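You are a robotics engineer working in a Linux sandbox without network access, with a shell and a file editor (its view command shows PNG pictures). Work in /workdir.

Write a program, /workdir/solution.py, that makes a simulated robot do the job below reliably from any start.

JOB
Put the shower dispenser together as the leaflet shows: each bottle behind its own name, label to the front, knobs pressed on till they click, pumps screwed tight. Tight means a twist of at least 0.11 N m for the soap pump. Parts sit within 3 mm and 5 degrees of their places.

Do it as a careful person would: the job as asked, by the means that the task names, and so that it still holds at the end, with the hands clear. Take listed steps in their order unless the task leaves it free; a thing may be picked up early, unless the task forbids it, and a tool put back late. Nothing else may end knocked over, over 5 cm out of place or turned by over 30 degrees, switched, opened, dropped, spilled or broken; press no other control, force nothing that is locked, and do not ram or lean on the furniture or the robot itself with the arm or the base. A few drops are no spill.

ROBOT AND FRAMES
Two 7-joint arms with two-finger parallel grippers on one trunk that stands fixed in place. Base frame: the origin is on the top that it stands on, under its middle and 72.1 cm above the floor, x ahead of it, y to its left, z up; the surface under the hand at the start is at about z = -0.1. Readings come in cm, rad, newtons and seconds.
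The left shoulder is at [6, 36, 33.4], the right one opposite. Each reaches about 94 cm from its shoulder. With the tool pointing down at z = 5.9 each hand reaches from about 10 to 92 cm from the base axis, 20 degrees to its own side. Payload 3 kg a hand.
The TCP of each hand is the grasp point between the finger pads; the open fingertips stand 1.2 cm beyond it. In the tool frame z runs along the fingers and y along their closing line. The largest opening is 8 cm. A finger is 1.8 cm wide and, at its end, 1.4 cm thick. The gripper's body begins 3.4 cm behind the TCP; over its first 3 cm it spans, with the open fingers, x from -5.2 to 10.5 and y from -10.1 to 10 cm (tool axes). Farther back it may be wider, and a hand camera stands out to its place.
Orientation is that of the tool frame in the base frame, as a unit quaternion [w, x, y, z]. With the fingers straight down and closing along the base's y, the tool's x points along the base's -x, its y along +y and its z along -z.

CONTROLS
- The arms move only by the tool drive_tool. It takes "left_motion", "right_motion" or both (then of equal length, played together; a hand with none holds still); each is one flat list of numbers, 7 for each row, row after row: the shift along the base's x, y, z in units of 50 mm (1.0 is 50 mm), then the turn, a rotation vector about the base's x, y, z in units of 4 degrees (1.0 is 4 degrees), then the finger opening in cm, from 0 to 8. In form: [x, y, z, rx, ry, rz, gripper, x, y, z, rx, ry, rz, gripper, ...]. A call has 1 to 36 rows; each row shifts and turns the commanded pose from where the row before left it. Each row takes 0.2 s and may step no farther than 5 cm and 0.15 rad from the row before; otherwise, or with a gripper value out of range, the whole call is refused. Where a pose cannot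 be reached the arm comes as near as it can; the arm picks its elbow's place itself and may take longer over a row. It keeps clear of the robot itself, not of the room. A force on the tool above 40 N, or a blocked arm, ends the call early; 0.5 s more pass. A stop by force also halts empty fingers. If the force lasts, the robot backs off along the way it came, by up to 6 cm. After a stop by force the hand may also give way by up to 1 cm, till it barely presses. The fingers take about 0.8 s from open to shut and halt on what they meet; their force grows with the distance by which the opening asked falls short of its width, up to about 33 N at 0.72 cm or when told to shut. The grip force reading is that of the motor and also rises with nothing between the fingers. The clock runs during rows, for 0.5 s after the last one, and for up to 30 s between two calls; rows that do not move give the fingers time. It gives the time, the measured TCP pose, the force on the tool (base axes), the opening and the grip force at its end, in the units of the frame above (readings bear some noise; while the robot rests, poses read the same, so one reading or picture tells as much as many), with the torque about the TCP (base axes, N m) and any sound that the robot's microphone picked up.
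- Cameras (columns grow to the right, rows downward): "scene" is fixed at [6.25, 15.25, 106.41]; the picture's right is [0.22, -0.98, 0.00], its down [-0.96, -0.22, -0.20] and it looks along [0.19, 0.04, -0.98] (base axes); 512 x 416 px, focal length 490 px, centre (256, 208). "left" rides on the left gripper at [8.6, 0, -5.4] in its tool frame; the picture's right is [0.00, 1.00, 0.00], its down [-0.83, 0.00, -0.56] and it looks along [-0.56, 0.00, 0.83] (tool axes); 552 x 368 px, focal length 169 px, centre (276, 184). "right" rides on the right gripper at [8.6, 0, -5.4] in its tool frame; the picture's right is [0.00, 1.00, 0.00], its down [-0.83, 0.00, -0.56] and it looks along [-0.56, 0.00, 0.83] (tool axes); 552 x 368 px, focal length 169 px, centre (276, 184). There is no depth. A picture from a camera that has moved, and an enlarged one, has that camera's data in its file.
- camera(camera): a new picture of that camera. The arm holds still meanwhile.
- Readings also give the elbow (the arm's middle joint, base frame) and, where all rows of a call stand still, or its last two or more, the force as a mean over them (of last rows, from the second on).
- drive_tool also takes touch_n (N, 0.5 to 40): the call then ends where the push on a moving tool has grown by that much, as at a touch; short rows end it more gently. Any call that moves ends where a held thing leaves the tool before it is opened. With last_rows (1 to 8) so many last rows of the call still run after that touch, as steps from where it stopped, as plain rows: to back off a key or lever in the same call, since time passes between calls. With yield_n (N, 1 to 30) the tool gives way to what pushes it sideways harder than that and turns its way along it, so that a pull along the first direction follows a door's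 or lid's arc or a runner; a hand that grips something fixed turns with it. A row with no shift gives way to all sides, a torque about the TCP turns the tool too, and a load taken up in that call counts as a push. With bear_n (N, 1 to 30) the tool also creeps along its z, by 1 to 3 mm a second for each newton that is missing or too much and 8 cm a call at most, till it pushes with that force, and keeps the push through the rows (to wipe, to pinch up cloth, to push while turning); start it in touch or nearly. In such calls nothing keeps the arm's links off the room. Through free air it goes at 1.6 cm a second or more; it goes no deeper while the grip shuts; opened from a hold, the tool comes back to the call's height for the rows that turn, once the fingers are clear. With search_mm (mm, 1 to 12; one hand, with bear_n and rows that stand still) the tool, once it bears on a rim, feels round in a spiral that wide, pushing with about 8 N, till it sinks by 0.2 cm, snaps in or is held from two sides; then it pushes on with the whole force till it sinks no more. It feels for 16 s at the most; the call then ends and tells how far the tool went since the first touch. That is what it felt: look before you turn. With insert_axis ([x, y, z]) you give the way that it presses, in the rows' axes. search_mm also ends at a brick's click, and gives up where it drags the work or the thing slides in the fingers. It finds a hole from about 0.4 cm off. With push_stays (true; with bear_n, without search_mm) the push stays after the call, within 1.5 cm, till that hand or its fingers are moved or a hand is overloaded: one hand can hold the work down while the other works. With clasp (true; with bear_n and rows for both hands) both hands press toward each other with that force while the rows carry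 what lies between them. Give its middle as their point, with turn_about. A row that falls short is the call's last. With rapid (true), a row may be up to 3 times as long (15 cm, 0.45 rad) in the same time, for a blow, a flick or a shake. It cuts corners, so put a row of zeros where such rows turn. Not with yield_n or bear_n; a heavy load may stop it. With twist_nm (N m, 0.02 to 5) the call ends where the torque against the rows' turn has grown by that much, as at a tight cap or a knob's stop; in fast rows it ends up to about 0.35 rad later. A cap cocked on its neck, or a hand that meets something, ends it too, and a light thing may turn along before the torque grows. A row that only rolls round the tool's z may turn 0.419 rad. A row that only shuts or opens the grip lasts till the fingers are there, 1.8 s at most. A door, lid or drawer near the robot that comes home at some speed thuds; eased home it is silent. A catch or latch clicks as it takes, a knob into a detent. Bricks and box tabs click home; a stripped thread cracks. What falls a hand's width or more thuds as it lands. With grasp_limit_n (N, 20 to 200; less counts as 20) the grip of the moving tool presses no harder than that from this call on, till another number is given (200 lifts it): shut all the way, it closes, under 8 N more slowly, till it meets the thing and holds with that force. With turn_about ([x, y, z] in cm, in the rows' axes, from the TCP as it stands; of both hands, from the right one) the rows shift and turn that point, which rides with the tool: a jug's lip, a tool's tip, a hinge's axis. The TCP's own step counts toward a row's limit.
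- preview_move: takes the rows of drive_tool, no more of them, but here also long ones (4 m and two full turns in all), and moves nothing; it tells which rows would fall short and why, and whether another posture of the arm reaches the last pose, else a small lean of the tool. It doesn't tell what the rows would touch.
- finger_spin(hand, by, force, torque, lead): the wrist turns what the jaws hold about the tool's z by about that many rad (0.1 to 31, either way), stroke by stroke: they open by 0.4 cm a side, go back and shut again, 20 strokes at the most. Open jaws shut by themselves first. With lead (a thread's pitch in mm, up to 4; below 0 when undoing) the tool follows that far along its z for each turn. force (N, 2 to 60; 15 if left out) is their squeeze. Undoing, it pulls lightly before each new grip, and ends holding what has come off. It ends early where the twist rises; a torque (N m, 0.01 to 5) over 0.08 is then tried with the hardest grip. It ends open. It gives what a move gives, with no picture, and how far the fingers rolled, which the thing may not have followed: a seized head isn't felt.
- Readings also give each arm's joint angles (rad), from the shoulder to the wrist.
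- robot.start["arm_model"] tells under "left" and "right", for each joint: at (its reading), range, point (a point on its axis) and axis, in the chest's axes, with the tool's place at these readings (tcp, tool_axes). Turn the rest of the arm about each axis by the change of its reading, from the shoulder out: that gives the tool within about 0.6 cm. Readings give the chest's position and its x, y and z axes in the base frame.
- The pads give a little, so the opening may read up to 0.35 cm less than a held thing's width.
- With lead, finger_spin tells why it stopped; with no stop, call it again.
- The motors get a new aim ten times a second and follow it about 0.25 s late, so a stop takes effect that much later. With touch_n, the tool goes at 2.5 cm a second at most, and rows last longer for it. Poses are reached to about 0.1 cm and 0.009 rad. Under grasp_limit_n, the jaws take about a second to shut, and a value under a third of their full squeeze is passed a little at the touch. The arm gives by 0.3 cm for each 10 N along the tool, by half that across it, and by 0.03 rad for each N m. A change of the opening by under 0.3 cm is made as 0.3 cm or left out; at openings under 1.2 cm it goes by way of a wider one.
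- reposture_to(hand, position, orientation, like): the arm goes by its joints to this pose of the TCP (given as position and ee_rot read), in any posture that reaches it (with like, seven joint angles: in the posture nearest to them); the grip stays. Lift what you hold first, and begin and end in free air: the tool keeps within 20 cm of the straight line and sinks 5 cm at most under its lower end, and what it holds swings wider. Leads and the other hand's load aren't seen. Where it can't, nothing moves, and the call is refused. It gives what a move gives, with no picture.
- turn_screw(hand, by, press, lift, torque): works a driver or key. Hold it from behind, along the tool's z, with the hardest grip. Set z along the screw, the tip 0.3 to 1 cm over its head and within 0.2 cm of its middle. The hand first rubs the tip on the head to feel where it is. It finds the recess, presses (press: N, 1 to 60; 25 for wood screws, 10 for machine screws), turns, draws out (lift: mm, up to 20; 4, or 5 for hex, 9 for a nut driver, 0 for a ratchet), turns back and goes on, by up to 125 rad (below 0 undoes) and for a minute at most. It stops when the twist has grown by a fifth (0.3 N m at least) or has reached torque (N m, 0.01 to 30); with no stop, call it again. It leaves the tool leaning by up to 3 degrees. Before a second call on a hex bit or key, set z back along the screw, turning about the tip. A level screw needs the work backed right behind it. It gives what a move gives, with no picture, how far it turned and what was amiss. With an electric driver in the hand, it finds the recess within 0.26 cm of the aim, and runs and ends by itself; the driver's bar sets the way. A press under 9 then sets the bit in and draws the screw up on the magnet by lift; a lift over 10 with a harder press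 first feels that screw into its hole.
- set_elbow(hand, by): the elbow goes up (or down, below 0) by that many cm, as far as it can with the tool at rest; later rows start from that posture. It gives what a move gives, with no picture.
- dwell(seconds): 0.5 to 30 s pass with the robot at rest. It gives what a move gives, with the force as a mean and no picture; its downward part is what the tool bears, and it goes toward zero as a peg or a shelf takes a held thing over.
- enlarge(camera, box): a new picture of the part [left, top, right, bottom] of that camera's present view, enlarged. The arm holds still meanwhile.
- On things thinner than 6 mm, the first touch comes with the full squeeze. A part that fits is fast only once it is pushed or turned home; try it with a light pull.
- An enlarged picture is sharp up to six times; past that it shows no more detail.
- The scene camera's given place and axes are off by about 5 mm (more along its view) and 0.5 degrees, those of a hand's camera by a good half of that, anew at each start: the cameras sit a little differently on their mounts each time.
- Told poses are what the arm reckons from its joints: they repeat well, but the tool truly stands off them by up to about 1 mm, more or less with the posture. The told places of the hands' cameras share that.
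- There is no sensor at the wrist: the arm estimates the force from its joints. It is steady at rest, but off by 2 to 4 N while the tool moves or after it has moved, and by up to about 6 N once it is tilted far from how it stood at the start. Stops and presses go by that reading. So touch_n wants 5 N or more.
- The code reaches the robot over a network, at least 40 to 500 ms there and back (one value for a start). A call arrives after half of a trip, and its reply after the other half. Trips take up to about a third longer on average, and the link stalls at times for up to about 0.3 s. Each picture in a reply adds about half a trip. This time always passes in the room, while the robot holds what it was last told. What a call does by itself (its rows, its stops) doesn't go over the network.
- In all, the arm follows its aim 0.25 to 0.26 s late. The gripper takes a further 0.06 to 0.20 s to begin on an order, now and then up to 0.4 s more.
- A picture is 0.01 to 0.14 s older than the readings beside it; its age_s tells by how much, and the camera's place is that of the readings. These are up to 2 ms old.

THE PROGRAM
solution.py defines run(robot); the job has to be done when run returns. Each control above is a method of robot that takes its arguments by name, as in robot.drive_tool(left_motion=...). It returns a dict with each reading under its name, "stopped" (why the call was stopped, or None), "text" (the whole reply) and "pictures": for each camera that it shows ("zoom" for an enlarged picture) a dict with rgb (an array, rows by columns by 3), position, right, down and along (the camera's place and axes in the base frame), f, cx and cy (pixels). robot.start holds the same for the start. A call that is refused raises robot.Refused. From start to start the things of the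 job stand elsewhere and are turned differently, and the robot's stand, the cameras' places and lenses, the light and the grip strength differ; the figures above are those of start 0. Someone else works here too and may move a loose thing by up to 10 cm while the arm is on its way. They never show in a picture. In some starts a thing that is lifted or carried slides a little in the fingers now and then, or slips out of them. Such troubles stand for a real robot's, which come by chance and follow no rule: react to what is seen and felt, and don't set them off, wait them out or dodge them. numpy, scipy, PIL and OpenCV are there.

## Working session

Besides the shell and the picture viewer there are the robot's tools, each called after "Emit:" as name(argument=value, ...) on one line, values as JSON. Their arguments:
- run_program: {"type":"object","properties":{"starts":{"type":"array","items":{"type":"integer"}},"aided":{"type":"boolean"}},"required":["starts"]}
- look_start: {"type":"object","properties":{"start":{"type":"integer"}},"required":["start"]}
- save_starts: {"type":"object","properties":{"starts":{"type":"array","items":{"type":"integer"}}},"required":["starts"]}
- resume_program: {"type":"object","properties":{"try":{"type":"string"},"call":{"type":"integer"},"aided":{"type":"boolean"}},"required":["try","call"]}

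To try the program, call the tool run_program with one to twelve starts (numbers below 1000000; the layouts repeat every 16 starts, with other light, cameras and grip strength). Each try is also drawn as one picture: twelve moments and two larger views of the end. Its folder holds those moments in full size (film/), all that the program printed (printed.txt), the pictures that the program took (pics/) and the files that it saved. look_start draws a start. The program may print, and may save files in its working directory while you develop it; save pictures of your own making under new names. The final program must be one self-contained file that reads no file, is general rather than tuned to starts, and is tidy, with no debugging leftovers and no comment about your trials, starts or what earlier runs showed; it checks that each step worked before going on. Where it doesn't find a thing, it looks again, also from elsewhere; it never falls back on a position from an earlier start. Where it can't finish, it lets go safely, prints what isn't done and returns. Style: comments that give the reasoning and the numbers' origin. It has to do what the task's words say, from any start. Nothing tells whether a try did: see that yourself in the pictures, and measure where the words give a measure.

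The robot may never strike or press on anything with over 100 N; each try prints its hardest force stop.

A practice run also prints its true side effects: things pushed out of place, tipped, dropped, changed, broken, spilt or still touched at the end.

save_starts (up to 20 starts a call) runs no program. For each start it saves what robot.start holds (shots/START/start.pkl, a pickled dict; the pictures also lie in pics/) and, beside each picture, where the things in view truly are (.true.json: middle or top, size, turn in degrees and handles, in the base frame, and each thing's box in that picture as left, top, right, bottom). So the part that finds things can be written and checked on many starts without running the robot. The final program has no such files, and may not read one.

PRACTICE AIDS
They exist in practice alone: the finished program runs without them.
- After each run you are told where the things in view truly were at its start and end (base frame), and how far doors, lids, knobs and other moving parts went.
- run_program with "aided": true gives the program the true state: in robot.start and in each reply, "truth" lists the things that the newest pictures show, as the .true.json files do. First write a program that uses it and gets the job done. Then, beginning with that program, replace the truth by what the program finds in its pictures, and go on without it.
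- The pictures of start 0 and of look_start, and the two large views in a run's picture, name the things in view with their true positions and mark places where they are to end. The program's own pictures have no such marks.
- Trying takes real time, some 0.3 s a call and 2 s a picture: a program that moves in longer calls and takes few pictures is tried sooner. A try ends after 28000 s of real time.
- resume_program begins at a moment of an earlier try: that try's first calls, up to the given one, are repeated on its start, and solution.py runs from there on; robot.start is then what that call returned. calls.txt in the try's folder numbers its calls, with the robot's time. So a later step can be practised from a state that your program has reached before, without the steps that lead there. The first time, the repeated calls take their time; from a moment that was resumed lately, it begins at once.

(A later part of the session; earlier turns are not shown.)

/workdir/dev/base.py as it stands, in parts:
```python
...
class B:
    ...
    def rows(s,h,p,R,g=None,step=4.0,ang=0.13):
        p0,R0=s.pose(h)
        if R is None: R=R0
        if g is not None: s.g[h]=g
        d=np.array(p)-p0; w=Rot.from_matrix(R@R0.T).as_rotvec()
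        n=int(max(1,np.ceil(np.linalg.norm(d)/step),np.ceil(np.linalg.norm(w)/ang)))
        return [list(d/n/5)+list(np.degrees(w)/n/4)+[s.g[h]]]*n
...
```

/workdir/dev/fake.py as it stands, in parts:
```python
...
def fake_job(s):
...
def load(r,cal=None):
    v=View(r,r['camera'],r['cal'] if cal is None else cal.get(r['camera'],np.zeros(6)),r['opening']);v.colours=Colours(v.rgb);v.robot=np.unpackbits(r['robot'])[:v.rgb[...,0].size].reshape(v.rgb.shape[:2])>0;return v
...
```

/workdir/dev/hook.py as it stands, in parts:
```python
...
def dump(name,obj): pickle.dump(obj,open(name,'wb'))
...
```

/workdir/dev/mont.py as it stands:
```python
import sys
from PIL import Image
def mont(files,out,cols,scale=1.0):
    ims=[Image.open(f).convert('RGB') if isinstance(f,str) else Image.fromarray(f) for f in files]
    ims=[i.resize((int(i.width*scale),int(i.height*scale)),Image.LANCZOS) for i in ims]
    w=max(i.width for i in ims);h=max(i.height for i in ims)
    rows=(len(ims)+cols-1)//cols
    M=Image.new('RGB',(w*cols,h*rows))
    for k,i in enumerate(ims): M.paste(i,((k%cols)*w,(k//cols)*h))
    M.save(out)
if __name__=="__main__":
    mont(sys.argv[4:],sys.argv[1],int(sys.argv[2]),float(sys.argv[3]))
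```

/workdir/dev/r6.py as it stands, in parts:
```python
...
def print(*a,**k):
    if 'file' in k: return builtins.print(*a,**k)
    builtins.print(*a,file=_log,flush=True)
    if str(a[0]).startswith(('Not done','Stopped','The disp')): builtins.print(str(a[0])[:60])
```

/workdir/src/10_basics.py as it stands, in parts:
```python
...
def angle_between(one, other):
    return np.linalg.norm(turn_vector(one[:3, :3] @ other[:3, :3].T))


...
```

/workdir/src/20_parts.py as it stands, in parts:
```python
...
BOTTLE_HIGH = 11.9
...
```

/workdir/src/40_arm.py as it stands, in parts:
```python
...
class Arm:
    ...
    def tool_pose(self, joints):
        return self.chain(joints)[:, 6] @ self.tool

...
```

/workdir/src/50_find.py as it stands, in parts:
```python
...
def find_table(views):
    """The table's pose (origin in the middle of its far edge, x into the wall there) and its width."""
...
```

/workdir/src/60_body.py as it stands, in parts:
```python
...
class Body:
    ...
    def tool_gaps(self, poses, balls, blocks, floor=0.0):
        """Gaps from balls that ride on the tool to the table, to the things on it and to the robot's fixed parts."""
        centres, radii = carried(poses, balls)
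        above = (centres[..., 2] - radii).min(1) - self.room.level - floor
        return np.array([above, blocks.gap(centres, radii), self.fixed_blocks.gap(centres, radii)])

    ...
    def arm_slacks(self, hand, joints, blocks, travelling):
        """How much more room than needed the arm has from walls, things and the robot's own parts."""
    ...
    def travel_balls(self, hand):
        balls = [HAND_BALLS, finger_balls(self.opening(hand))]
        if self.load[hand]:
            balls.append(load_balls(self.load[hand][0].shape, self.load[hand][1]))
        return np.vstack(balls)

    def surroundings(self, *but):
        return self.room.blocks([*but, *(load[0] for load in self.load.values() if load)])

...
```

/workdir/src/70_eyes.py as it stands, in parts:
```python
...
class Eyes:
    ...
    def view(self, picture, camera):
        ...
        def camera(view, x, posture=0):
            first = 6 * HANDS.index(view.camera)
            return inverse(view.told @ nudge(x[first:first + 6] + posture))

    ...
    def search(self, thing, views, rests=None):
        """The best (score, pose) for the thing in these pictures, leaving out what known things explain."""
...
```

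View /workdir/runs/050_start2011/film.png

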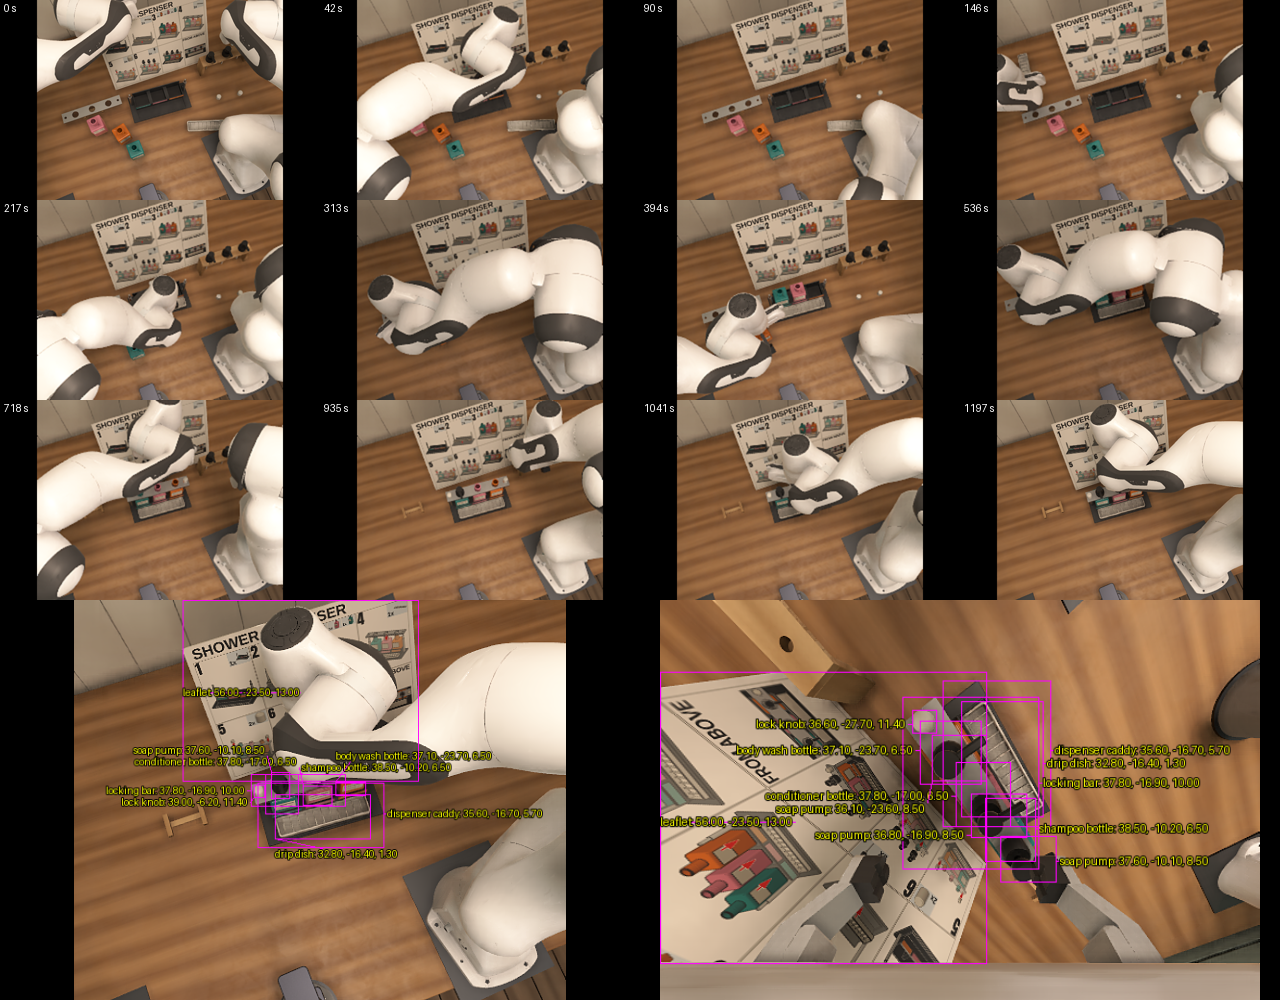

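```bash
cd /workdir && cat runs/050_start2011/printed.txt; awk '{printf "%s:%s:%s ", $1,$2,substr($4,1,3)} END {print ""}' runs/050_start2011/calls.txt | cut -c3500-7000; ls runs/050_start2011/pics | grep png | tr '\n' ' '; cat dev/hook.py
```

```text
locking bar: the locking bar slipped out of the fingers
second knob: stopped (right hand): the force on the tool passed its limit at 107 N (the readings are from after the stop); the commanded pose is now the measured one
The dispenser is put together.
3.2:rep 263:513.6:pre 264:515.7:dri 265:517.1:dwe 266:517.4:cam 267:524.4:dri 268:525.7:dwe 269:526.0:enl 270:527.9:dri 271:529.3:dri 272:531.1:dri 273:532.5:dri 274:534.7:dri 275:536.1:dwe 276:536.4:enl 277:538.9:rep 278:539.2:pre 279:543.9:dri 280:546.4:dri 281:547.7:dwe 282:548.0:enl 283:550.8:dri 284:552.2:dwe 285:552.5:enl 286:554.1:dri 287:555.6:dri 288:557.0:dri 289:560.5:dri 290:562.3:dri 291:564.6:dri 292:566.4:dri 293:568.6:rep 294:570.0:dri 295:571.4:dwe 296:571.7:enl 297:572.5:enl 298:579.0:rep 299:581.4:rep 300:583.0:rep 301:583.3:pre 302:584.7:dri 303:586.0:dwe 304:586.4:cam 305:596.3:dri 306:597.6:dwe 307:597.9:enl 308:599.6:dri 309:601.0:dri 310:602.8:dri 311:604.8:dri 312:606.7:dri 313:609.5:dri 314:610.8:dwe 315:611.2:enl 316:613.1:rep 317:614.8:rep 318:615.1:pre 319:618.4:dri 320:619.7:dwe 321:620.0:enl 322:620.7:enl 323:622.4:dri 324:623.8:dri 325:625.2:dri 326:627.8:dri 327:630.7:dri 328:631.7:dri 329:632.7:dri 330:633.8:dri 331:634.8:dri 332:635.8:dri 333:636.8:dri 334:637.8:dri 335:638.8:dri 336:639.9:dri 337:642.1:dri 338:643.9:dri 339:644.9:dri 340:646.3:dri 341:648.5:rep 342:650.4:rep 343:652.1:rep 344:653.8:dri 345:655.1:dwe 346:655.4:enl 347:656.2:enl 348:662.1:rep 349:665.0:rep 350:667.3:rep 351:671.6:dri 352:675.0:rep 353:677.9:rep 354:679.2:dwe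 355:679.5:cam 356:680.0:enl 357:680.5:cam 358:690.1:rep 359:692.8:rep 360:695.3:rep 361:697.1:rep 362:697.5:pre 363:698.9:dri 364:700.3:dwe 365:700.6:cam 366:706.7:dri 367:708.0:dwe 368:708.4:enl 369:710.0:dri 370:711.8:dri 371:713.9:dri 372:715.6:dri 373:717.9:dri 374:719.2:dwe 375:719.6:enl 376:723.8:rep 377:727.5:rep 378:729.8:rep 379:731.7:rep 380:734.7:rep 381:735.1:pre 382:738.3:dri 383:739.6:dwe 384:739.9:enl 385:740.6:enl 386:742.5:dri 387:743.9:dri 388:745.3:dri 389:749.3:dri 390:750.3:dri 391:751.4:dri 392:752.4:dri 393:753.4:dri 394:754.5:dri 395:755.5:dri 396:756.5:dri 397:757.7:dri 398:760.0:dri 399:761.9:dri 400:763.3:dri 401:766.5:rep 402:768.0:dri 403:769.3:dwe 404:769.6:enl 405:770.4:enl 406:773.8:rep 407:774.2:pre 408:775.8:dri 409:777.1:dwe 410:777.5:cam 411:782.1:dri 412:783.4:dwe 413:783.8:enl 414:785.4:dri 415:790.3:dri 416:792.3:dri 417:796.9:dri 418:798.5:dri 419:799.9:dwe 420:800.2:enl 421:802.9:rep 422:803.2:pre 423:807.1:dri 424:808.5:dwe 425:808.8:enl 426:809.6:enl 427:811.2:dri 428:812.7:dri 429:814.1:dri 430:818.4:dri 431:819.7:dwe 432:820.0:enl 433:820.9:enl 434:822.8:dri 435:824.2:dri 436:825.6:dri 437:828.6:dri 438:831.1:dri 439:832.9:dri 440:834.3:dri 441:837.4:dri 442:838.8:dri 443:840.6:dri 444:842.4:dri 445:847.5:dri 446:849.3:dri 447:850.8:dri 448:853.8:dri 449:855.3:dri 450:857.1:dri 451:859.1:dri 452:864.1:dri 453:866.0:dri 454:867.4:dri 455:870.5:dri 456:871.9:dri 457:873.7:dri 458:875.6:dri 459:880.8:dri 460:882.7:dri 461:884.1:dri 462:887.2:dri 463:888.7:dri 464:890.1:dri 465:891.9:dri 466:893.9:dri 467:897.4:dri 468:900.5:dri 469:902.3:dri 470:906.9:dri 471:908.5:rep 472:910.0:dri 473:911.2:dwe 474:911.6:enl 475:912.4:enl 476:916.6:rep 477:917.0:pre 478:918.4:dri 479:919.7:dwe 480:920.0:cam 481:924.6:dri 482:926.0:dwe 483:926.3:enl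 484:927.9:dri 485:932.8:dri 486:934.8:dri 487:939.5:dri 488:941.1:dri 489:942.4:dwe 490:942.8:enl 491:945.2:rep 492:945.5:pre 493:949.4:dri 494:950.7:dwe 495:951.0:enl 496:951.9:enl 497:953.5:dri 498:957.7:dri 499:959.1:dwe 500:959.4:enl 501:960.2:enl 502:961.9:dri 503:963.3:dri 504:964.8:dri 505:967.7:dri 506:970.4:dri 507:972.2:dri 508:973.7:dri 509:976.7:dri 510:978.2:dri 511:980.0:dri 512:982
000_left.png 000_right.png 000_scene.png 006_left.png 011_right.png 015_right.png 019_left.png 024_zoom.png 025_zoom.png 026_zoom.png 031_zoom.png 032_zoom.png 033_zoom.png 035_left.png 041_zoom.png 042_zoom.png 043_zoom.png 047_zoom.png 048_zoom.png 049_zoom.png 050_right.png 059_left.png 063_zoom.png 071_zoom.png 080_zoom.png 094_left.png 098_zoom.png 106_zoom.png 114_zoom.png 117_zoom.png 137_zoom.png 138_zoom.png 142_zoom.png 148_left.png 151_zoom.png 159_zoom.png 165_zoom.png 166_zoom.png 178_zoom.png 179_zoom.png 186_zoom.png 192_left.png 196_zoom.png 203_zoom.png 210_zoom.png 211_zoom.png 222_zoom.png 223_zoom.png 228_left.png 232_zoom.png 240_zoom.png 246_zoom.png 247_zoom.png 259_zoom.png 260_zoom.png 266_left.png 269_zoom.png 280_left.png 281_zoom.png 282_scene.png 286_zoom.png 290_zoom.png 294_zoom.png 302_right.png 305_zoom.png 313_zoom.png 319_zoom.png 322_zoom.png 334_zoom.png 335_zoom.png 342_left.png 346_zoom.png 354_zoom.png 360_zoom.png 361_zoom.png 386_zoom.png 387_zoom.png 396_left.png 397_zoom.png 398_scene.png 406_right.png 409_zoom.png 417_zoom.png 427_zoom.png 428_zoom.png 448_zoom.png 449_zoom.png 454_right.png 457_zoom.png 465_zoom.png 470_zoom.png 471_zoom.png 477_zoom.png 478_zoom.png 521_zoom.png 522_zoom.png 527_right.png 530_zoom.png 538_zoom.png 543_zoom.png 544_zoom.png 548_zoom.png 549_zoom.png 591_zoom.png 592_zoom.png 597_right.png 600_zoom.png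 607_zoom.png 612_zoom.png 613_zoom.png 620_zoom.png 621_zoom.png 664_zoom.png 665_zoom.png # ---- development hooks (never in the final file)
import pickle, time, sys
np.set_printoptions(precision=2,suppress=True,linewidth=200)
import builtins,linecache
_log=open('log.txt','w') if __name__ not in('lib','__main__') else None
def print(*a,**k):
    if 'file' in k or _log is None: return builtins.print(*a,**k)
    builtins.print(*a,file=_log,flush=True);f=sys._getframe(1)
    if not linecache.getline(f.f_code.co_filename,f.f_lineno).rstrip().endswith('#DEV'): builtins.print(' '.join(map(str,a))[:130])
def dump(name,obj): pickle.dump(obj,open(name,'wb'))
def raw(v): return dict(rgb=v.rgb,f=v.f,cx=v.centre[0]+.5,cy=v.centre[1]+.5,position=v.told[:3,3],right=v.told[:3,0],down=v.told[:3,1],along=v.told[:3,2],camera=v.camera,opening=v.opening,robot=np.packbits(v.robot),cal=v.mount_error.copy())
def P(T): return 'None' if T is None else f"[{T[0,3]:.2f} {T[1,3]:.2f} {T[2,3]:.2f} yaw {np.degrees(heading(T)):.1f} tilt {np.degrees(tilt(T)):.1f}]"
class Proxy:
    """counts calls; keeps the first start on resume"""
    def __init__(s,robot,start=None,n=0):
        s._r=robot; s.start=start or robot.start; s.Refused=robot.Refused; s.n=n; s.seen={}; s.last={}; s.log=open('trace.txt','w')
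    def __getattr__(s,k):
        def f(**a):
            s.n+=1
            try: r=getattr(s._r,k)(**a)
            except s.Refused as e:
                s.n-=1;print('   ',s.n,k,s.last.get(a.get('hand','')+'_joint angles'),'REFUSED',e,{x:np.round(v,2).tolist() if isinstance(v,list) else v for x,v in a.items() if 'motion' not in x and x!='orientation'},file=s.log,flush=True); raise
            h=a.get('hand') or ('left' if 'left_motion' in a else 'right')
            b={x:(np.round(np.reshape(v,(-1,7)).sum(0)[:6]*[5,5,5,4,4,4],2).tolist(),len(v)//7,v[-1]) if 'motion' in x else np.round(v,2).tolist() if isinstance(v,list) else v for x,v in a.items() if x not in('orientation',)}
            rest=' | '.join(l for l in r['text'].split('\n') if not l.startswith(('left_','right_','chest','t:','truth','stops so far','head pan','left joints allow','right joints allow')))[:400] if k not in('camera','enlarge') else ''
            print(s.n,r.get('t'),k,b,'->',r.get(h+'_position'),'F',r.get(h+'_ft_force'),'M',r.get(h+'_ft_torque'),'w',r.get(h+'_gripper_width'),r.get(h+'_grasp_force'),rest,file=s.log,flush=True)
            for t in r.get('truth') or []:
                old=s.seen.setdefault(t['name'],[]);c=np.array(t['centre'])
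                if not any(np.linalg.norm(c-o[0])<.35 and abs(t.get('tilt',0)-o[1])<4 for o in old):
                    old.append((c,t.get('tilt',0)))
                    if not any(s.last.get(x+'_grasp_force',0)>8 and np.linalg.norm(c-s.last[x+'_position'])<9 for x in HANDS) or 'heard' in r['text']: print('   TRUTH',t['name'],t['centre'],t['yaw'],t.get('tilt'),file=s.log,flush=True)
            s.last.update(r)
            return r
        return f
def checkpoint(j,name):
    if not hasattr(j,'eyes'): j.eyes=j
    ts=j.room.things
    dump(f'ck_{name}.pkl',dict(n=j.robot.n,start={k:v for k,v in j.robot.start.items() if k!='truth'},cal=j.eyes.mount_error,asked=j.body.asked,trail=j.body.trail,readings={k:v for k,v in j.body.readings.items() if k not in('pictures','truth')},
        things=[{k:([ts.index(b) for b in v] if k=='bearers' else v) for k,v in vars(t).items() if k in('pose','seats','fitted','bearers','seat','done','clicked','doubts','width','turned','clues','last_pose','askew','fallen')} for t in ts],
        room={k:v for k,v in vars(j.room).items() if k!='things'},load={h:l and (ts.index(l[0]),l[1]) for h,l in j.body.load.items()}))
    print('checkpoint',name,'call',j.robot.n) #DEV
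def restore(robot,path):
    c=pickle.load(open(path,'rb'));j=Job(Proxy(robot,c['start'],c['n']));ts=j.room.things
    for t,d in zip(ts,c['things']):
        for k,v in d.items():
            if k=='facing': t.clues=np.array([1.,0,0,0])*v; t.done=d.get('seat') is not None
            elif k=='last_seen': t.last_pose=None if v is None else frame(v-t.shape.middle)
            elif k!='width': setattr(t,k,[ts[i] for i in v] if k=='bearers' else v)
    vars(j.room).update(c['room']);j.body.asked=c['asked'];j.body.catches=sum(k.clicked for k in j.kit.knobs);j.body.trail=c.get('trail',j.body.trail);j.body.readings.update(c['readings']);j.body.readings.update(robot.start)
    for h in HANDS:
        j.eyes.mount_error[h][:]=c['cal'][h];l=c['load'][h];j.body.load[h]=l and (ts[l[0]],l[1])
    return j
_n=[0]
def show(v,placed,tag,room=None):
    im=v.rgb.copy()
    for sh,T in placed:
        s=Sighting(v,sh,lambda x:inverse(v.pose)@T,[p for p in room.placed() if p[1] is not T] if room else ());s.search(None,0)
        if len(s.points)==0: continue
        for p,q in zip(s.start,s.pull(s.moved(None),max(1,.025*s.px_per_cm))[1]): cv2.circle(im,tuple((p*8).astype(int)),7,(0,255,0) if q>.4 else (0,80,255),-1,cv2.LINE_AA,3)
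    _n[0]+=1;cv2.imwrite(f'v{_n[0]:03d}_{tag}.jpg',im[...,::-1])
```

```bash
cd /workdir && cat > solution.py <<'EOF'
import pickle
def run(robot):
    s=robot.start
    print('\n'.join(l[:300] for l in s['text'].split('\n') if not l.startswith(('truth','chest'))))
    pickle.dump({k:v for k,v in s.items() if k!='truth'},open('s.pkl','wb'))
    for c in ('scene','right','left'): robot.camera(camera=c)
EOF
```

```text
(no output)
```

Emit:
resume_program(try="050_start2011", call=349, aided=true)

```text
start 2011: the program ran to its end; ended at 667 s after 3 calls; force stops 0; side effects: none; picture: runs/051_start2011/film.png
truly, at the start (base frame, cm): dispenser caddy middle [35.6, -16.7, 5.7], turned -96.0 degrees; drip dish middle [18.8, -31.8, 0.5], turned -110.0 degrees; shampoo bottle middle [20.5, -1.0, 5.7], turned -90.0 degrees; conditioner bottle middle [34.8, 9.1, 5.7], turned -86.0 degrees; body wash bottle middle [28.0, 1.5, 5.7], turned -79.0 degrees; locking bar middle [43.1, 9.4, 1.0], turned -93.0 degrees; lock knob middle [28.3, -39.8, 0.7], turned -87.0 degrees; lock knob middle [26.5, -48.6, 0.7], turned -60.0 degrees; soap pump middle [40.8, -40.6, 7.0], turned -93.0 degrees; soap pump middle [40.4, -47.6, 7.0], turned -93.0 degrees; soap pump middle [40.1, -54.6, 7.0], turned -93.0 degrees; leaflet middle [56.0, -23.5, 13.0], turned -93.0 degrees
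truly, at the end (base frame, cm): dispenser caddy middle [35.6, -16.7, 5.7], turned -96.0 degrees; drip dish middle [32.8, -16.4, 1.3], turned 84.0 degrees; shampoo bottle middle [38.6, -10.2, 6.5], turned -96.0 degrees; conditioner bottle middle [37.9, -17.0, 6.5], turned -96.0 degrees; body wash bottle middle [37.0, -23.8, 6.5], turned -96.0 degrees; locking bar middle [37.8, -16.9, 10.0], turned -97.0 degrees; lock knob middle [36.6, -27.7, 11.4], turned -88.0 degrees; lock knob middle [26.5, -48.6, 0.7], turned -60.0 degrees; soap pump middle [40.8, -40.6, 7.0], turned -93.0 degrees; soap pump middle [40.4, -47.6, 7.0], turned -93.0 degrees; soap pump middle [40.1, -54.6, 7.0], turned -93.0 degrees; leaflet middle [56.0, -23.5, 13.0], turned -93.0 degrees
t: 665.0
left_position: [54.83, 18.19, 33.95]
left_ee_rot: [0.0, 0.175, 0.985, 0.0]
left_ft_force: [-1.8, 0.4, -1.6]
left_ft_torque: [-0.04, -0.14, -0.01]
left_gripper_width: 7.96
left_grasp_force: 0.1
left_joint angles: [0.281, -0.087, 0.066, 2.152, 0.007, 1.077, -0.007]
left_elbow: [11.1, 34.02, 65.59]
right_position: [55.98, -45.51, 46.58]
right_ee_rot: [0.03, 0.167, 0.985, -0.026]
right_ft_force: [-0.6, 0.1, 0.9]
right_ft_torque: [-0.13, -0.17, 0.24]
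right_gripper_width: 7.94
right_grasp_force: 0.0
right_joint angles: [0.414, -0.243, -0.518, 1.97, -0.182, 1.33, 0.278]
right_elbow: [7.11, -40.01, 65.8]
```

Emit:
resume_program(try="050_start2011", call=350, aided=true)

```text
start 2011: the program ran to its end; ended at 670 s after 3 calls; force stops 0; side effects: none; picture: runs/052_start2011/film.png
truly, at the start (base frame, cm): dispenser caddy middle [35.6, -16.7, 5.7], turned -96.0 degrees; drip dish middle [18.8, -31.8, 0.5], turned -110.0 degrees; shampoo bottle middle [20.5, -1.0, 5.7], turned -90.0 degrees; conditioner bottle middle [34.8, 9.1, 5.7], turned -86.0 degrees; body wash bottle middle [28.0, 1.5, 5.7], turned -79.0 degrees; locking bar middle [43.1, 9.4, 1.0], turned -93.0 degrees; lock knob middle [28.3, -39.8, 0.7], turned -87.0 degrees; lock knob middle [26.5, -48.6, 0.7], turned -60.0 degrees; soap pump middle [40.8, -40.6, 7.0], turned -93.0 degrees; soap pump middle [40.4, -47.6, 7.0], turned -93.0 degrees; soap pump middle [40.1, -54.6, 7.0], turned -93.0 degrees; leaflet middle [56.0, -23.5, 13.0], turned -93.0 degrees
truly, at the end (base frame, cm): dispenser caddy middle [35.6, -16.7, 5.7], turned -96.0 degrees; drip dish middle [32.8, -16.4, 1.3], turned 84.0 degrees; shampoo bottle middle [38.6, -10.2, 6.5], turned -96.0 degrees; conditioner bottle middle [37.9, -17.0, 6.5], turned -96.0 degrees; body wash bottle middle [37.0, -23.8, 6.5], turned -96.0 degrees; locking bar middle [37.8, -16.9, 10.0], turned -97.0 degrees; lock knob middle [36.6, -27.7, 11.4], turned -88.0 degrees; soap pump middle [40.8, -40.6, 7.0], turned -93.0 degrees; soap pump middle [40.4, -47.6, 7.0], turned -93.0 degrees; soap pump middle [40.1, -54.6, 7.0], turned -93.0 degrees
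t: 668.9
left_position: [54.83, 18.18, 33.95]
left_ee_rot: [0.0, 0.175, 0.985, 0.0]
left_ft_force: [-1.7, 0.8, -2.0]
left_ft_torque: [-0.11, -0.14, 0.0]
left_gripper_width: 7.96
left_grasp_force: 0.1
left_joint angles: [0.281, -0.087, 0.066, 2.152, 0.007, 1.077, -0.007]
left_elbow: [11.1, 34.02, 65.59]
right_position: [42.95, -63.35, 25.47]
right_ee_rot: [0.192, -0.014, 0.924, -0.33]
right_ft_force: [-1.0, 0.2, 2.0]
right_ft_torque: [-0.11, -0.19, 0.37]
right_gripper_width: 7.94
right_grasp_force: 0.0
right_joint angles: [1.59, 0.339, -2.349, 2.628, -1.805, -0.003, 1.082]
right_elbow: [11.81, -30.81, 65.1]
```

```bash
cd /workdir && ls runs/052_start2011/pics | tail -8; python dev/mont.py /tmp/o.png 2 1.3 $(ls runs/052_start2011/pics/*.png | tail -3) $(ls runs/051_start2011/pics/*right.png | tail -1); cat dev/lib.py dev/fake.py
```

```text
394_scene.json
394_scene.png
395_right.json
395_right.png
396_left.json
396_left.png
import sys,glob,pickle,json,os,time
sys.path.insert(0,'/workdir/dev')
for _f in sorted(glob.glob('/workdir/src/*.py')): exec(compile(open(_f).read(),_f,'exec'))
exec(open('/workdir/dev/hook.py').read())
from mont import mont
np.set_printoptions(precision=3,suppress=True,linewidth=180)
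def draw(ss,x,scale=1):
    ims={}
    for s in ss:
        im=ims.setdefault(id(s.view),cv2.resize(s.view.rgb,None,fx=scale,fy=scale));s.search(x,0)
        if len(s.points)==0: continue
        su=s.pull(s.moved(x),1.2)[1]
        for p,q in zip(s.start,su): cv2.circle(im,tuple((((p+.5)*scale-.5)*8).astype(int)),6,(0,255,0) if q>.4 else (0,80,255),-1,cv2.LINE_AA,3)
    return list(ims.values())
def overlay(v,placed,scale=1):
    return draw([Sighting(v,sh,lambda x,T=T:inverse(v.pose)@T) for sh,T in placed],None,scale)[0]
def shot(s):
    st=pickle.load(open(f'/workdir/shots/{s}/start.pkl','rb'));T={}
    for d in os.listdir('/workdir/shots'):
      if int(d)%16==s%16:
        for c in ('scene','left','right'):
            for t in json.load(open(f'/workdir/shots/{d}/pics/000_{c}.true.json'))['things']: T[(t['name'],tuple(t['centre']))]=t
    return st,list(T.values())
from lib import *
class Fake:
    class Refused(Exception): pass
    def __init__(s,st): s.start=st
def true_pose(t):
    T=shift(t['centre'][0],t['centre'][1],t['foot_top_z'][0])@spin(z=rad(t['yaw']))
    return T@shift(0,1,TUBE) if 'pump' in t['name'] else T
def fake_job(s):
    st,T=shot(s);j=Job(Fake(st))
    first=[j.eyes.view(p,c) for c,p in st['pictures'].items()]
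    j.room.table,j.room.width=find_table(first)
    by=lambda n:[true_pose(t) for t in T if n in t['name']]
    for n,ts in (('caddy',[j.kit.caddy]),('leaflet',[j.kit.leaflet]),('dish',[j.kit.dish]),('shampoo',j.kit.bottles[:1]),('condi',j.kit.bottles[1:2]),('body',j.kit.bottles[2:]),('bar',[j.kit.bar]),('knob',j.kit.knobs),('pump',j.kit.pumps)):
        for t,p in zip(ts,by(n)): t.pose=p
    j.room.level=j.kit.caddy.pose[2,3];j.room.unseen=0
    j.kit.rack.pose=shift(*np.mean([p.pose[:2,3] for p in j.kit.pumps],0),j.room.level)@spin(z=heading(j.kit.pumps[0].pose))
    return j
def load(r,cal=None):
    v=View(r,r['camera'],r['cal'] if cal is None else cal.get(r['camera'],np.zeros(6)),r['opening']);v.colours=Colours(v.rgb);v.robot=np.unpackbits(r['robot'])[:v.rgb[...,0].size].reshape(v.rgb.shape[:2])>0;return v
def ck_job(path):
    c=pickle.load(open(path,'rb'));os.makedirs('/tmp/w',exist_ok=True);cwd=os.getcwd();os.chdir('/tmp/w')
    j=restore(Fake(c['readings']),os.path.join(cwd,path));os.chdir(cwd);return j
def pic(j,path,cam):
    d=json.load(open(path[:-4]+'.json'));d['rgb']=cv2.imread(path)[...,::-1];return j.eyes.view(d,cam)
def lastpic(run,n):
    "file of the picture taken at the program's call n"
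    k=sum(1 for l in open(f'{run}/trace.txt') if l.split()[0].isdigit() and int(l.split()[0])<=n and l.split()[2] in('camera','enlarge'))
    return sorted((f for f in glob.glob(f'{run}/pics/*.png') if '/000_' not in f),key=lambda f:int(os.path.basename(f).split('_')[0]))[k-1]
```

View /tmp/o.png

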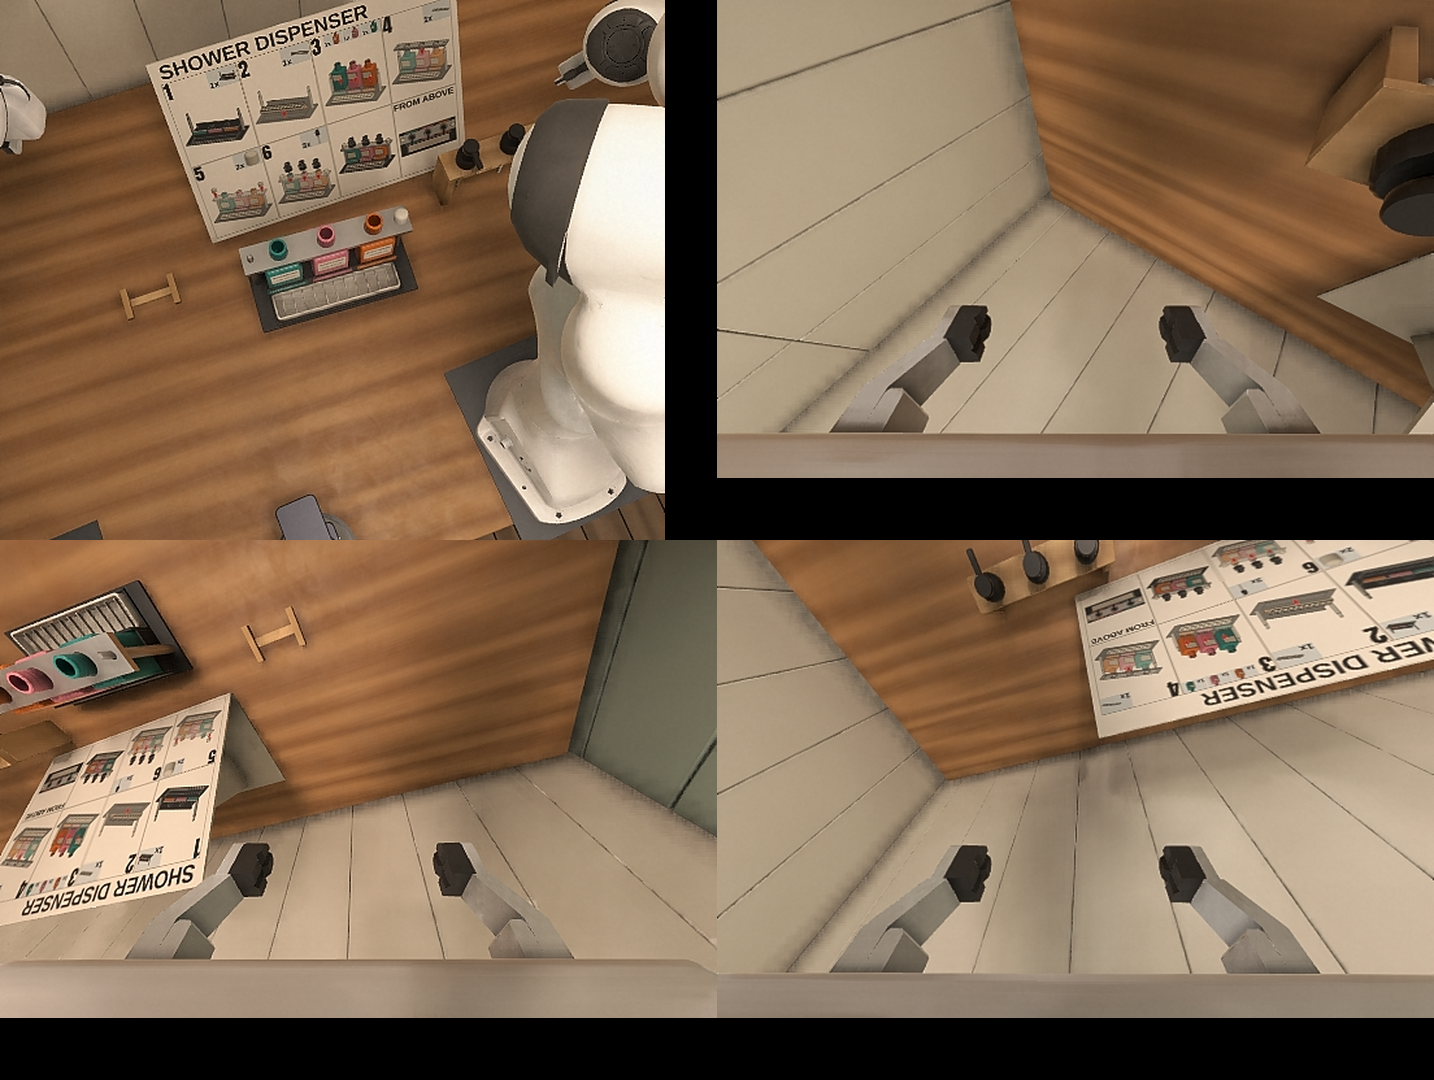

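```bash
cd /workdir/dev && cat > /tmp/a.py <<'EOF'
from fake import *
j=fake_job(11)
R='/workdir/runs/050_start2011/pics/'
vs=[]
for f in ['000_left','000_right','006_left','011_right','015_right','019_left']:
    d=json.load(open(R+f+'.json'));d['rgb']=cv2.imread(R+f+'.png')[...,::-1]
    vs.append(j.eyes.view(d,f[4:]))
print('first',P(j.room.table),j.room.width)
j.room.table,j.room.width=find_table(vs);print(P(j.room.table),j.room.width)
j.room.cruise=BOTTLE_HIGH
q0=np.array([0.414,-0.243,-0.518,1.97,-0.182,1.33,0.278]);q1=np.array([1.59, 0.339, -2.349, 2.628, -1.805, -0.003, 1.082])
b=j.body;arm=b.arms['right']
print(arm.low,arm.high)
for s in np.arange(0,1.31,.1):
    q=q0+s*(q1-q0);T=arm.tool_pose(q)
    print(round(s,1),P(T[0]),b.arm_slacks('right',q,b.surroundings(),True).ravel().round(1),b.tool_gaps(T,b.travel_balls('right'),b.surroundings(),j.room.cruise).ravel().round(1))
EOF
PYTHONPATH=$PYTHONPATH:. python /tmp/a.py; grep -n "def find_table" -A60 ../src/50_find.py
```

```text
first [77.68 -20.41 0.00 yaw -2.5 tilt 0.0] 149
[77.50 -21.09 0.00 yaw -3.0 tilt 0.0] 149
[-2.862 -1.728 -2.862  0.105 -2.862 -0.576 -3.648] [2.862 1.728 2.862 3.037 2.862 3.124 2.077]
0.0 [56.00 -45.43 46.61 yaw 161.0 tilt 175.4] [11.8 34.9  4.5  5.7  4.5  3.7  4.  52.3  3.5 35.  25. ] [33.8  6.   6. ]
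0.1 [57.19 -50.78 41.46 yaw 157.4 tilt 167.8] [ 9.8 35.1  4.5  5.7  4.5  3.7  4.  52.2  3.5 34.2 26.7] [27.9  6.   6. ]
0.2 [57.52 -55.37 37.01 yaw 156.5 tilt 159.5] [ 9.  32.5  4.5  5.7  4.5  3.7  4.  51.9  3.5 32.4 26.8] [22.8  6.   6. ]
0.3 [57.22 -59.15 33.41 yaw 158.1 tilt 151.5] [ 9.1 28.   4.5  5.7  4.5  3.7  4.  51.3  3.5 29.9 26.9] [18.7  5.1  6. ]
0.4 [56.42 -62.10 30.65 yaw 161.6 tilt 144.5] [10.1 24.1  4.5  5.7  4.5  3.7  4.  50.5  3.5 27.6 27. ] [15.5  4.7  6. ]
0.5 [55.20 -64.22 28.65 yaw 166.5 tilt 138.8] [11.8 20.8  4.5  5.7  4.5  3.7  4.  49.4  3.5 25.4 27. ] [13.2  4.8  6. ]
0.6 [53.59 -65.53 27.27 yaw 172.0 tilt 134.6] [14.  18.8  4.5  5.7  4.5  3.7  4.  48.2  3.5 23.5 27. ] [11.6  5.8  6. ]
0.7 [51.56 -66.07 26.39 yaw 177.5 tilt 132.2] [16.8 17.8  4.5  5.7  4.5  3.7  4.  47.   3.5 21.7 26.9] [10.6  6.   6. ]
0.8 [49.11 -65.87 25.88 yaw -177.6 tilt 131.6] [20.  17.3  4.5  5.7  4.5  3.7  4.  45.6  3.5 20.1 26. ] [10.  6.  6.]
0.9 [46.24 -64.94 25.61 yaw -173.6 tilt 132.6] [21.7 17.2  4.5  5.7  4.5  3.7  4.  44.2  3.5 16.6 22.5] [9.8 6.  6. ]
1.0 [43.01 -63.32 25.47 yaw -170.6 tilt 135.1] [22.5 17.5  4.5  5.7  4.5  3.7  4.  42.9  3.5 13.5 18.8] [9.8 6.  6. ]
1.1 [39.47 -61.02 25.36 yaw -168.6 tilt 138.7] [23.8 18.1  4.5  5.7  4.5  3.7  4.  41.7  3.5 11.  14.8] [10.  6.  6.]
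1.2 [35.72 -58.08 25.21 yaw -167.5 tilt 143.1] [25.5 18.6  4.5  5.7  4.5  3.7  4.  40.7  3.5  9.2 10.7] [10.2  6.   6. ]
1.3 [31.84 -54.58 24.96 yaw -167.2 tilt 147.9] [27.6 19.1  4.5  5.7  4.5  3.7  4.  39.9  3.5  8.2  6.6] [10.4  6.   6. ]
268:def find_table(views):
269-    """The table's pose (origin in the middle of its far edge, x into the wall there) and its width."""
270-    span = np.arange(-150, 150.0)
271-    evidence = np.zeros((2, len(span), len(span)), np.float32)
272-    for view in views:
273-        pixels = view.project(np.stack(np.broadcast_arrays(span[:, None], span, 0), 2))
274-        seen = view.contains(pixels) & (sample(view.robot.astype(np.uint8), pixels) == 0)
275-        evidence = np.maximum(evidence, [seen * sample(view.colours["wood"], pixels), seen])
276-    wood = ndimage.binary_opening(evidence[0] > 0.6, iterations=2).astype(np.float32)
277-    vote = np.float32(wood - 0.7 * evidence[1] * (1 - wood))
278-    trials = []
279-    for degrees in np.arange(-80, 80.1, 0.5):
280-        matrix = cv2.getRotationMatrix2D((150, 150), -degrees, 1)
281-        totals = [cv2.integral(cv2.warpAffine(layer, matrix, wood.shape)) for layer in (wood, vote)]
282-        # Sums over everything short of a far edge (rows) and between two side edges (columns).
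283-        woods, votes = (total[:, TABLE_WIDE:] - total[:, :-TABLE_WIDE] for total in totals)
284-        # The floor is wooden too, so wood may go on at the near edge, but not into the walls.
285-        score = votes[TABLE_DEEP:] - votes[:-TABLE_DEEP] + 1.5 * (woods[TABLE_DEEP:] - wood.sum())
286-        trials.append((score.max(), degrees, *np.unravel_index(score.argmax(), score.shape)))
287-    _, degrees, near, right = max(trials)
288-    turned = cv2.warpAffine(vote, cv2.getRotationMatrix2D((150, 150), -degrees, 1), wood.shape)
289-    strips = turned[near:near + TABLE_DEEP, right:right + TABLE_WIDE].sum(0)
290-    # Each side edge is drawn in over the last strips that aren't clearly wood.
291-    right, left = right + np.sum(strips[:4] <= 0), right + TABLE_WIDE - np.sum(strips[-4:] <= 0)
292-    middle = np.array([near + TABLE_DEEP, (left + right) / 2]) + span[0] - 0.5
293-    return spin(z=rad(degrees)) @ shift(*middle), left - right
294-
295-
```

```bash
cd /workdir/dev && grep -m3 reposture ../runs/047_start208/trace.txt | cut -c1-400; cat > rdur.py <<'EOF'
from fake import *
import re,ast
j=fake_job(11);rows=[]
for f in sorted(glob.glob('/workdir/runs/0[3-9]*/trace.txt')):
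    if int(f.split('/')[3][:3])<39: continue
    prev=None
    for l in open(f):
        if l.startswith('   TRUTH'): continue
        m=re.match(r'(\d+) ([\d.]+) reposture_to (\{.*?\}) ->',l)
        if not m: prev=None;continue
        a=ast.literal_eval(m[3]);t=float(m[2]);q=np.array(a['like'])
        if prev and prev[0]==a['hand']:
            arm=j.body.arms[a['hand']];T=arm.tool_pose(np.linspace(prev[2],q,30));tips=T[:,:3,3]
            dev=np.linalg.norm(tips-np.linspace(tips[0],tips[-1],30),axis=1).max()
            tl=np.linalg.norm(np.diff(T[:,2,:3],axis=0),axis=1).sum()
            w=float(re.search(r' w ([\d.]+) ([\d.]+)',l)[2])
            rows.append((t-prev[1],np.abs(q-prev[2]).max(),np.abs(q-prev[2])[:6].max(),np.linalg.norm(np.diff(tips,axis=0),axis=1).sum(),dev,tl,w,np.linalg.norm(np.diff(tips,axis=0),axis=1).max()*29,max(angle_between(x,y) for x,y in zip(T,T[1:]))*29,f.split('/')[3],m[1],prev[2],q,a['hand']))
        prev=(a['hand'],t,q)
pickle.dump(rows,open('/tmp/rd.pkl','wb'))
A=np.array([r[:9] for r in rows]);print(len(A))
im=np.full((700,1400,3),255,np.uint8)
for r in A:
    c=(0,0,255) if r[6]>8 else (255,0,0)
    cv2.circle(im,(int(r[1]*130),int(690-r[0]*70)),2,c,-1);cv2.circle(im,(700+int(r[7]*6),int(690-r[0]*70)),2,c,-1)
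for k in range(10): cv2.line(im,(0,690-k*70),(1400,690-k*70),(200,200,200))
cv2.imwrite('/tmp/o.png',im)
EOF
python rdur.py
```

```text
1 1.7 reposture_to {'hand': 'left', 'position': [31.1, 58.69, 36.33], 'like': [-0.71, -0.48, 0.01, 2.43, -0.04, 1.49, -0.15]} -> [31.09, 58.72, 36.32] F [0.5, 1.3, -0.1] M [0.01, -0.06, 0.09] w 8.01 0.0 
4 6.2 reposture_to {'hand': 'left', 'position': [-3.03, 87.2, 34.0], 'like': [-1.75, -0.09, 0.0, 2.15, 0.0, 1.08, -0.0]} -> [-3.06, 87.19, 33.97] F [1.2, 0.5, 0.1] M [0.02, 0.12, 0.04] w 8.01 0.1 
5 7.6 reposture_to {'hand': 'right', 'position': [29.31, 21.43, 36.34], 'like': [0.88, 0.31, 0.26, 1.57, 0.18, 1.43, 0.99]} -> [29.12, 21.56, 36.29] F [-1.2, 0.5, 0.1] M [0.0, -0.14, 0.0] w 8.01 0.1 
1596
```

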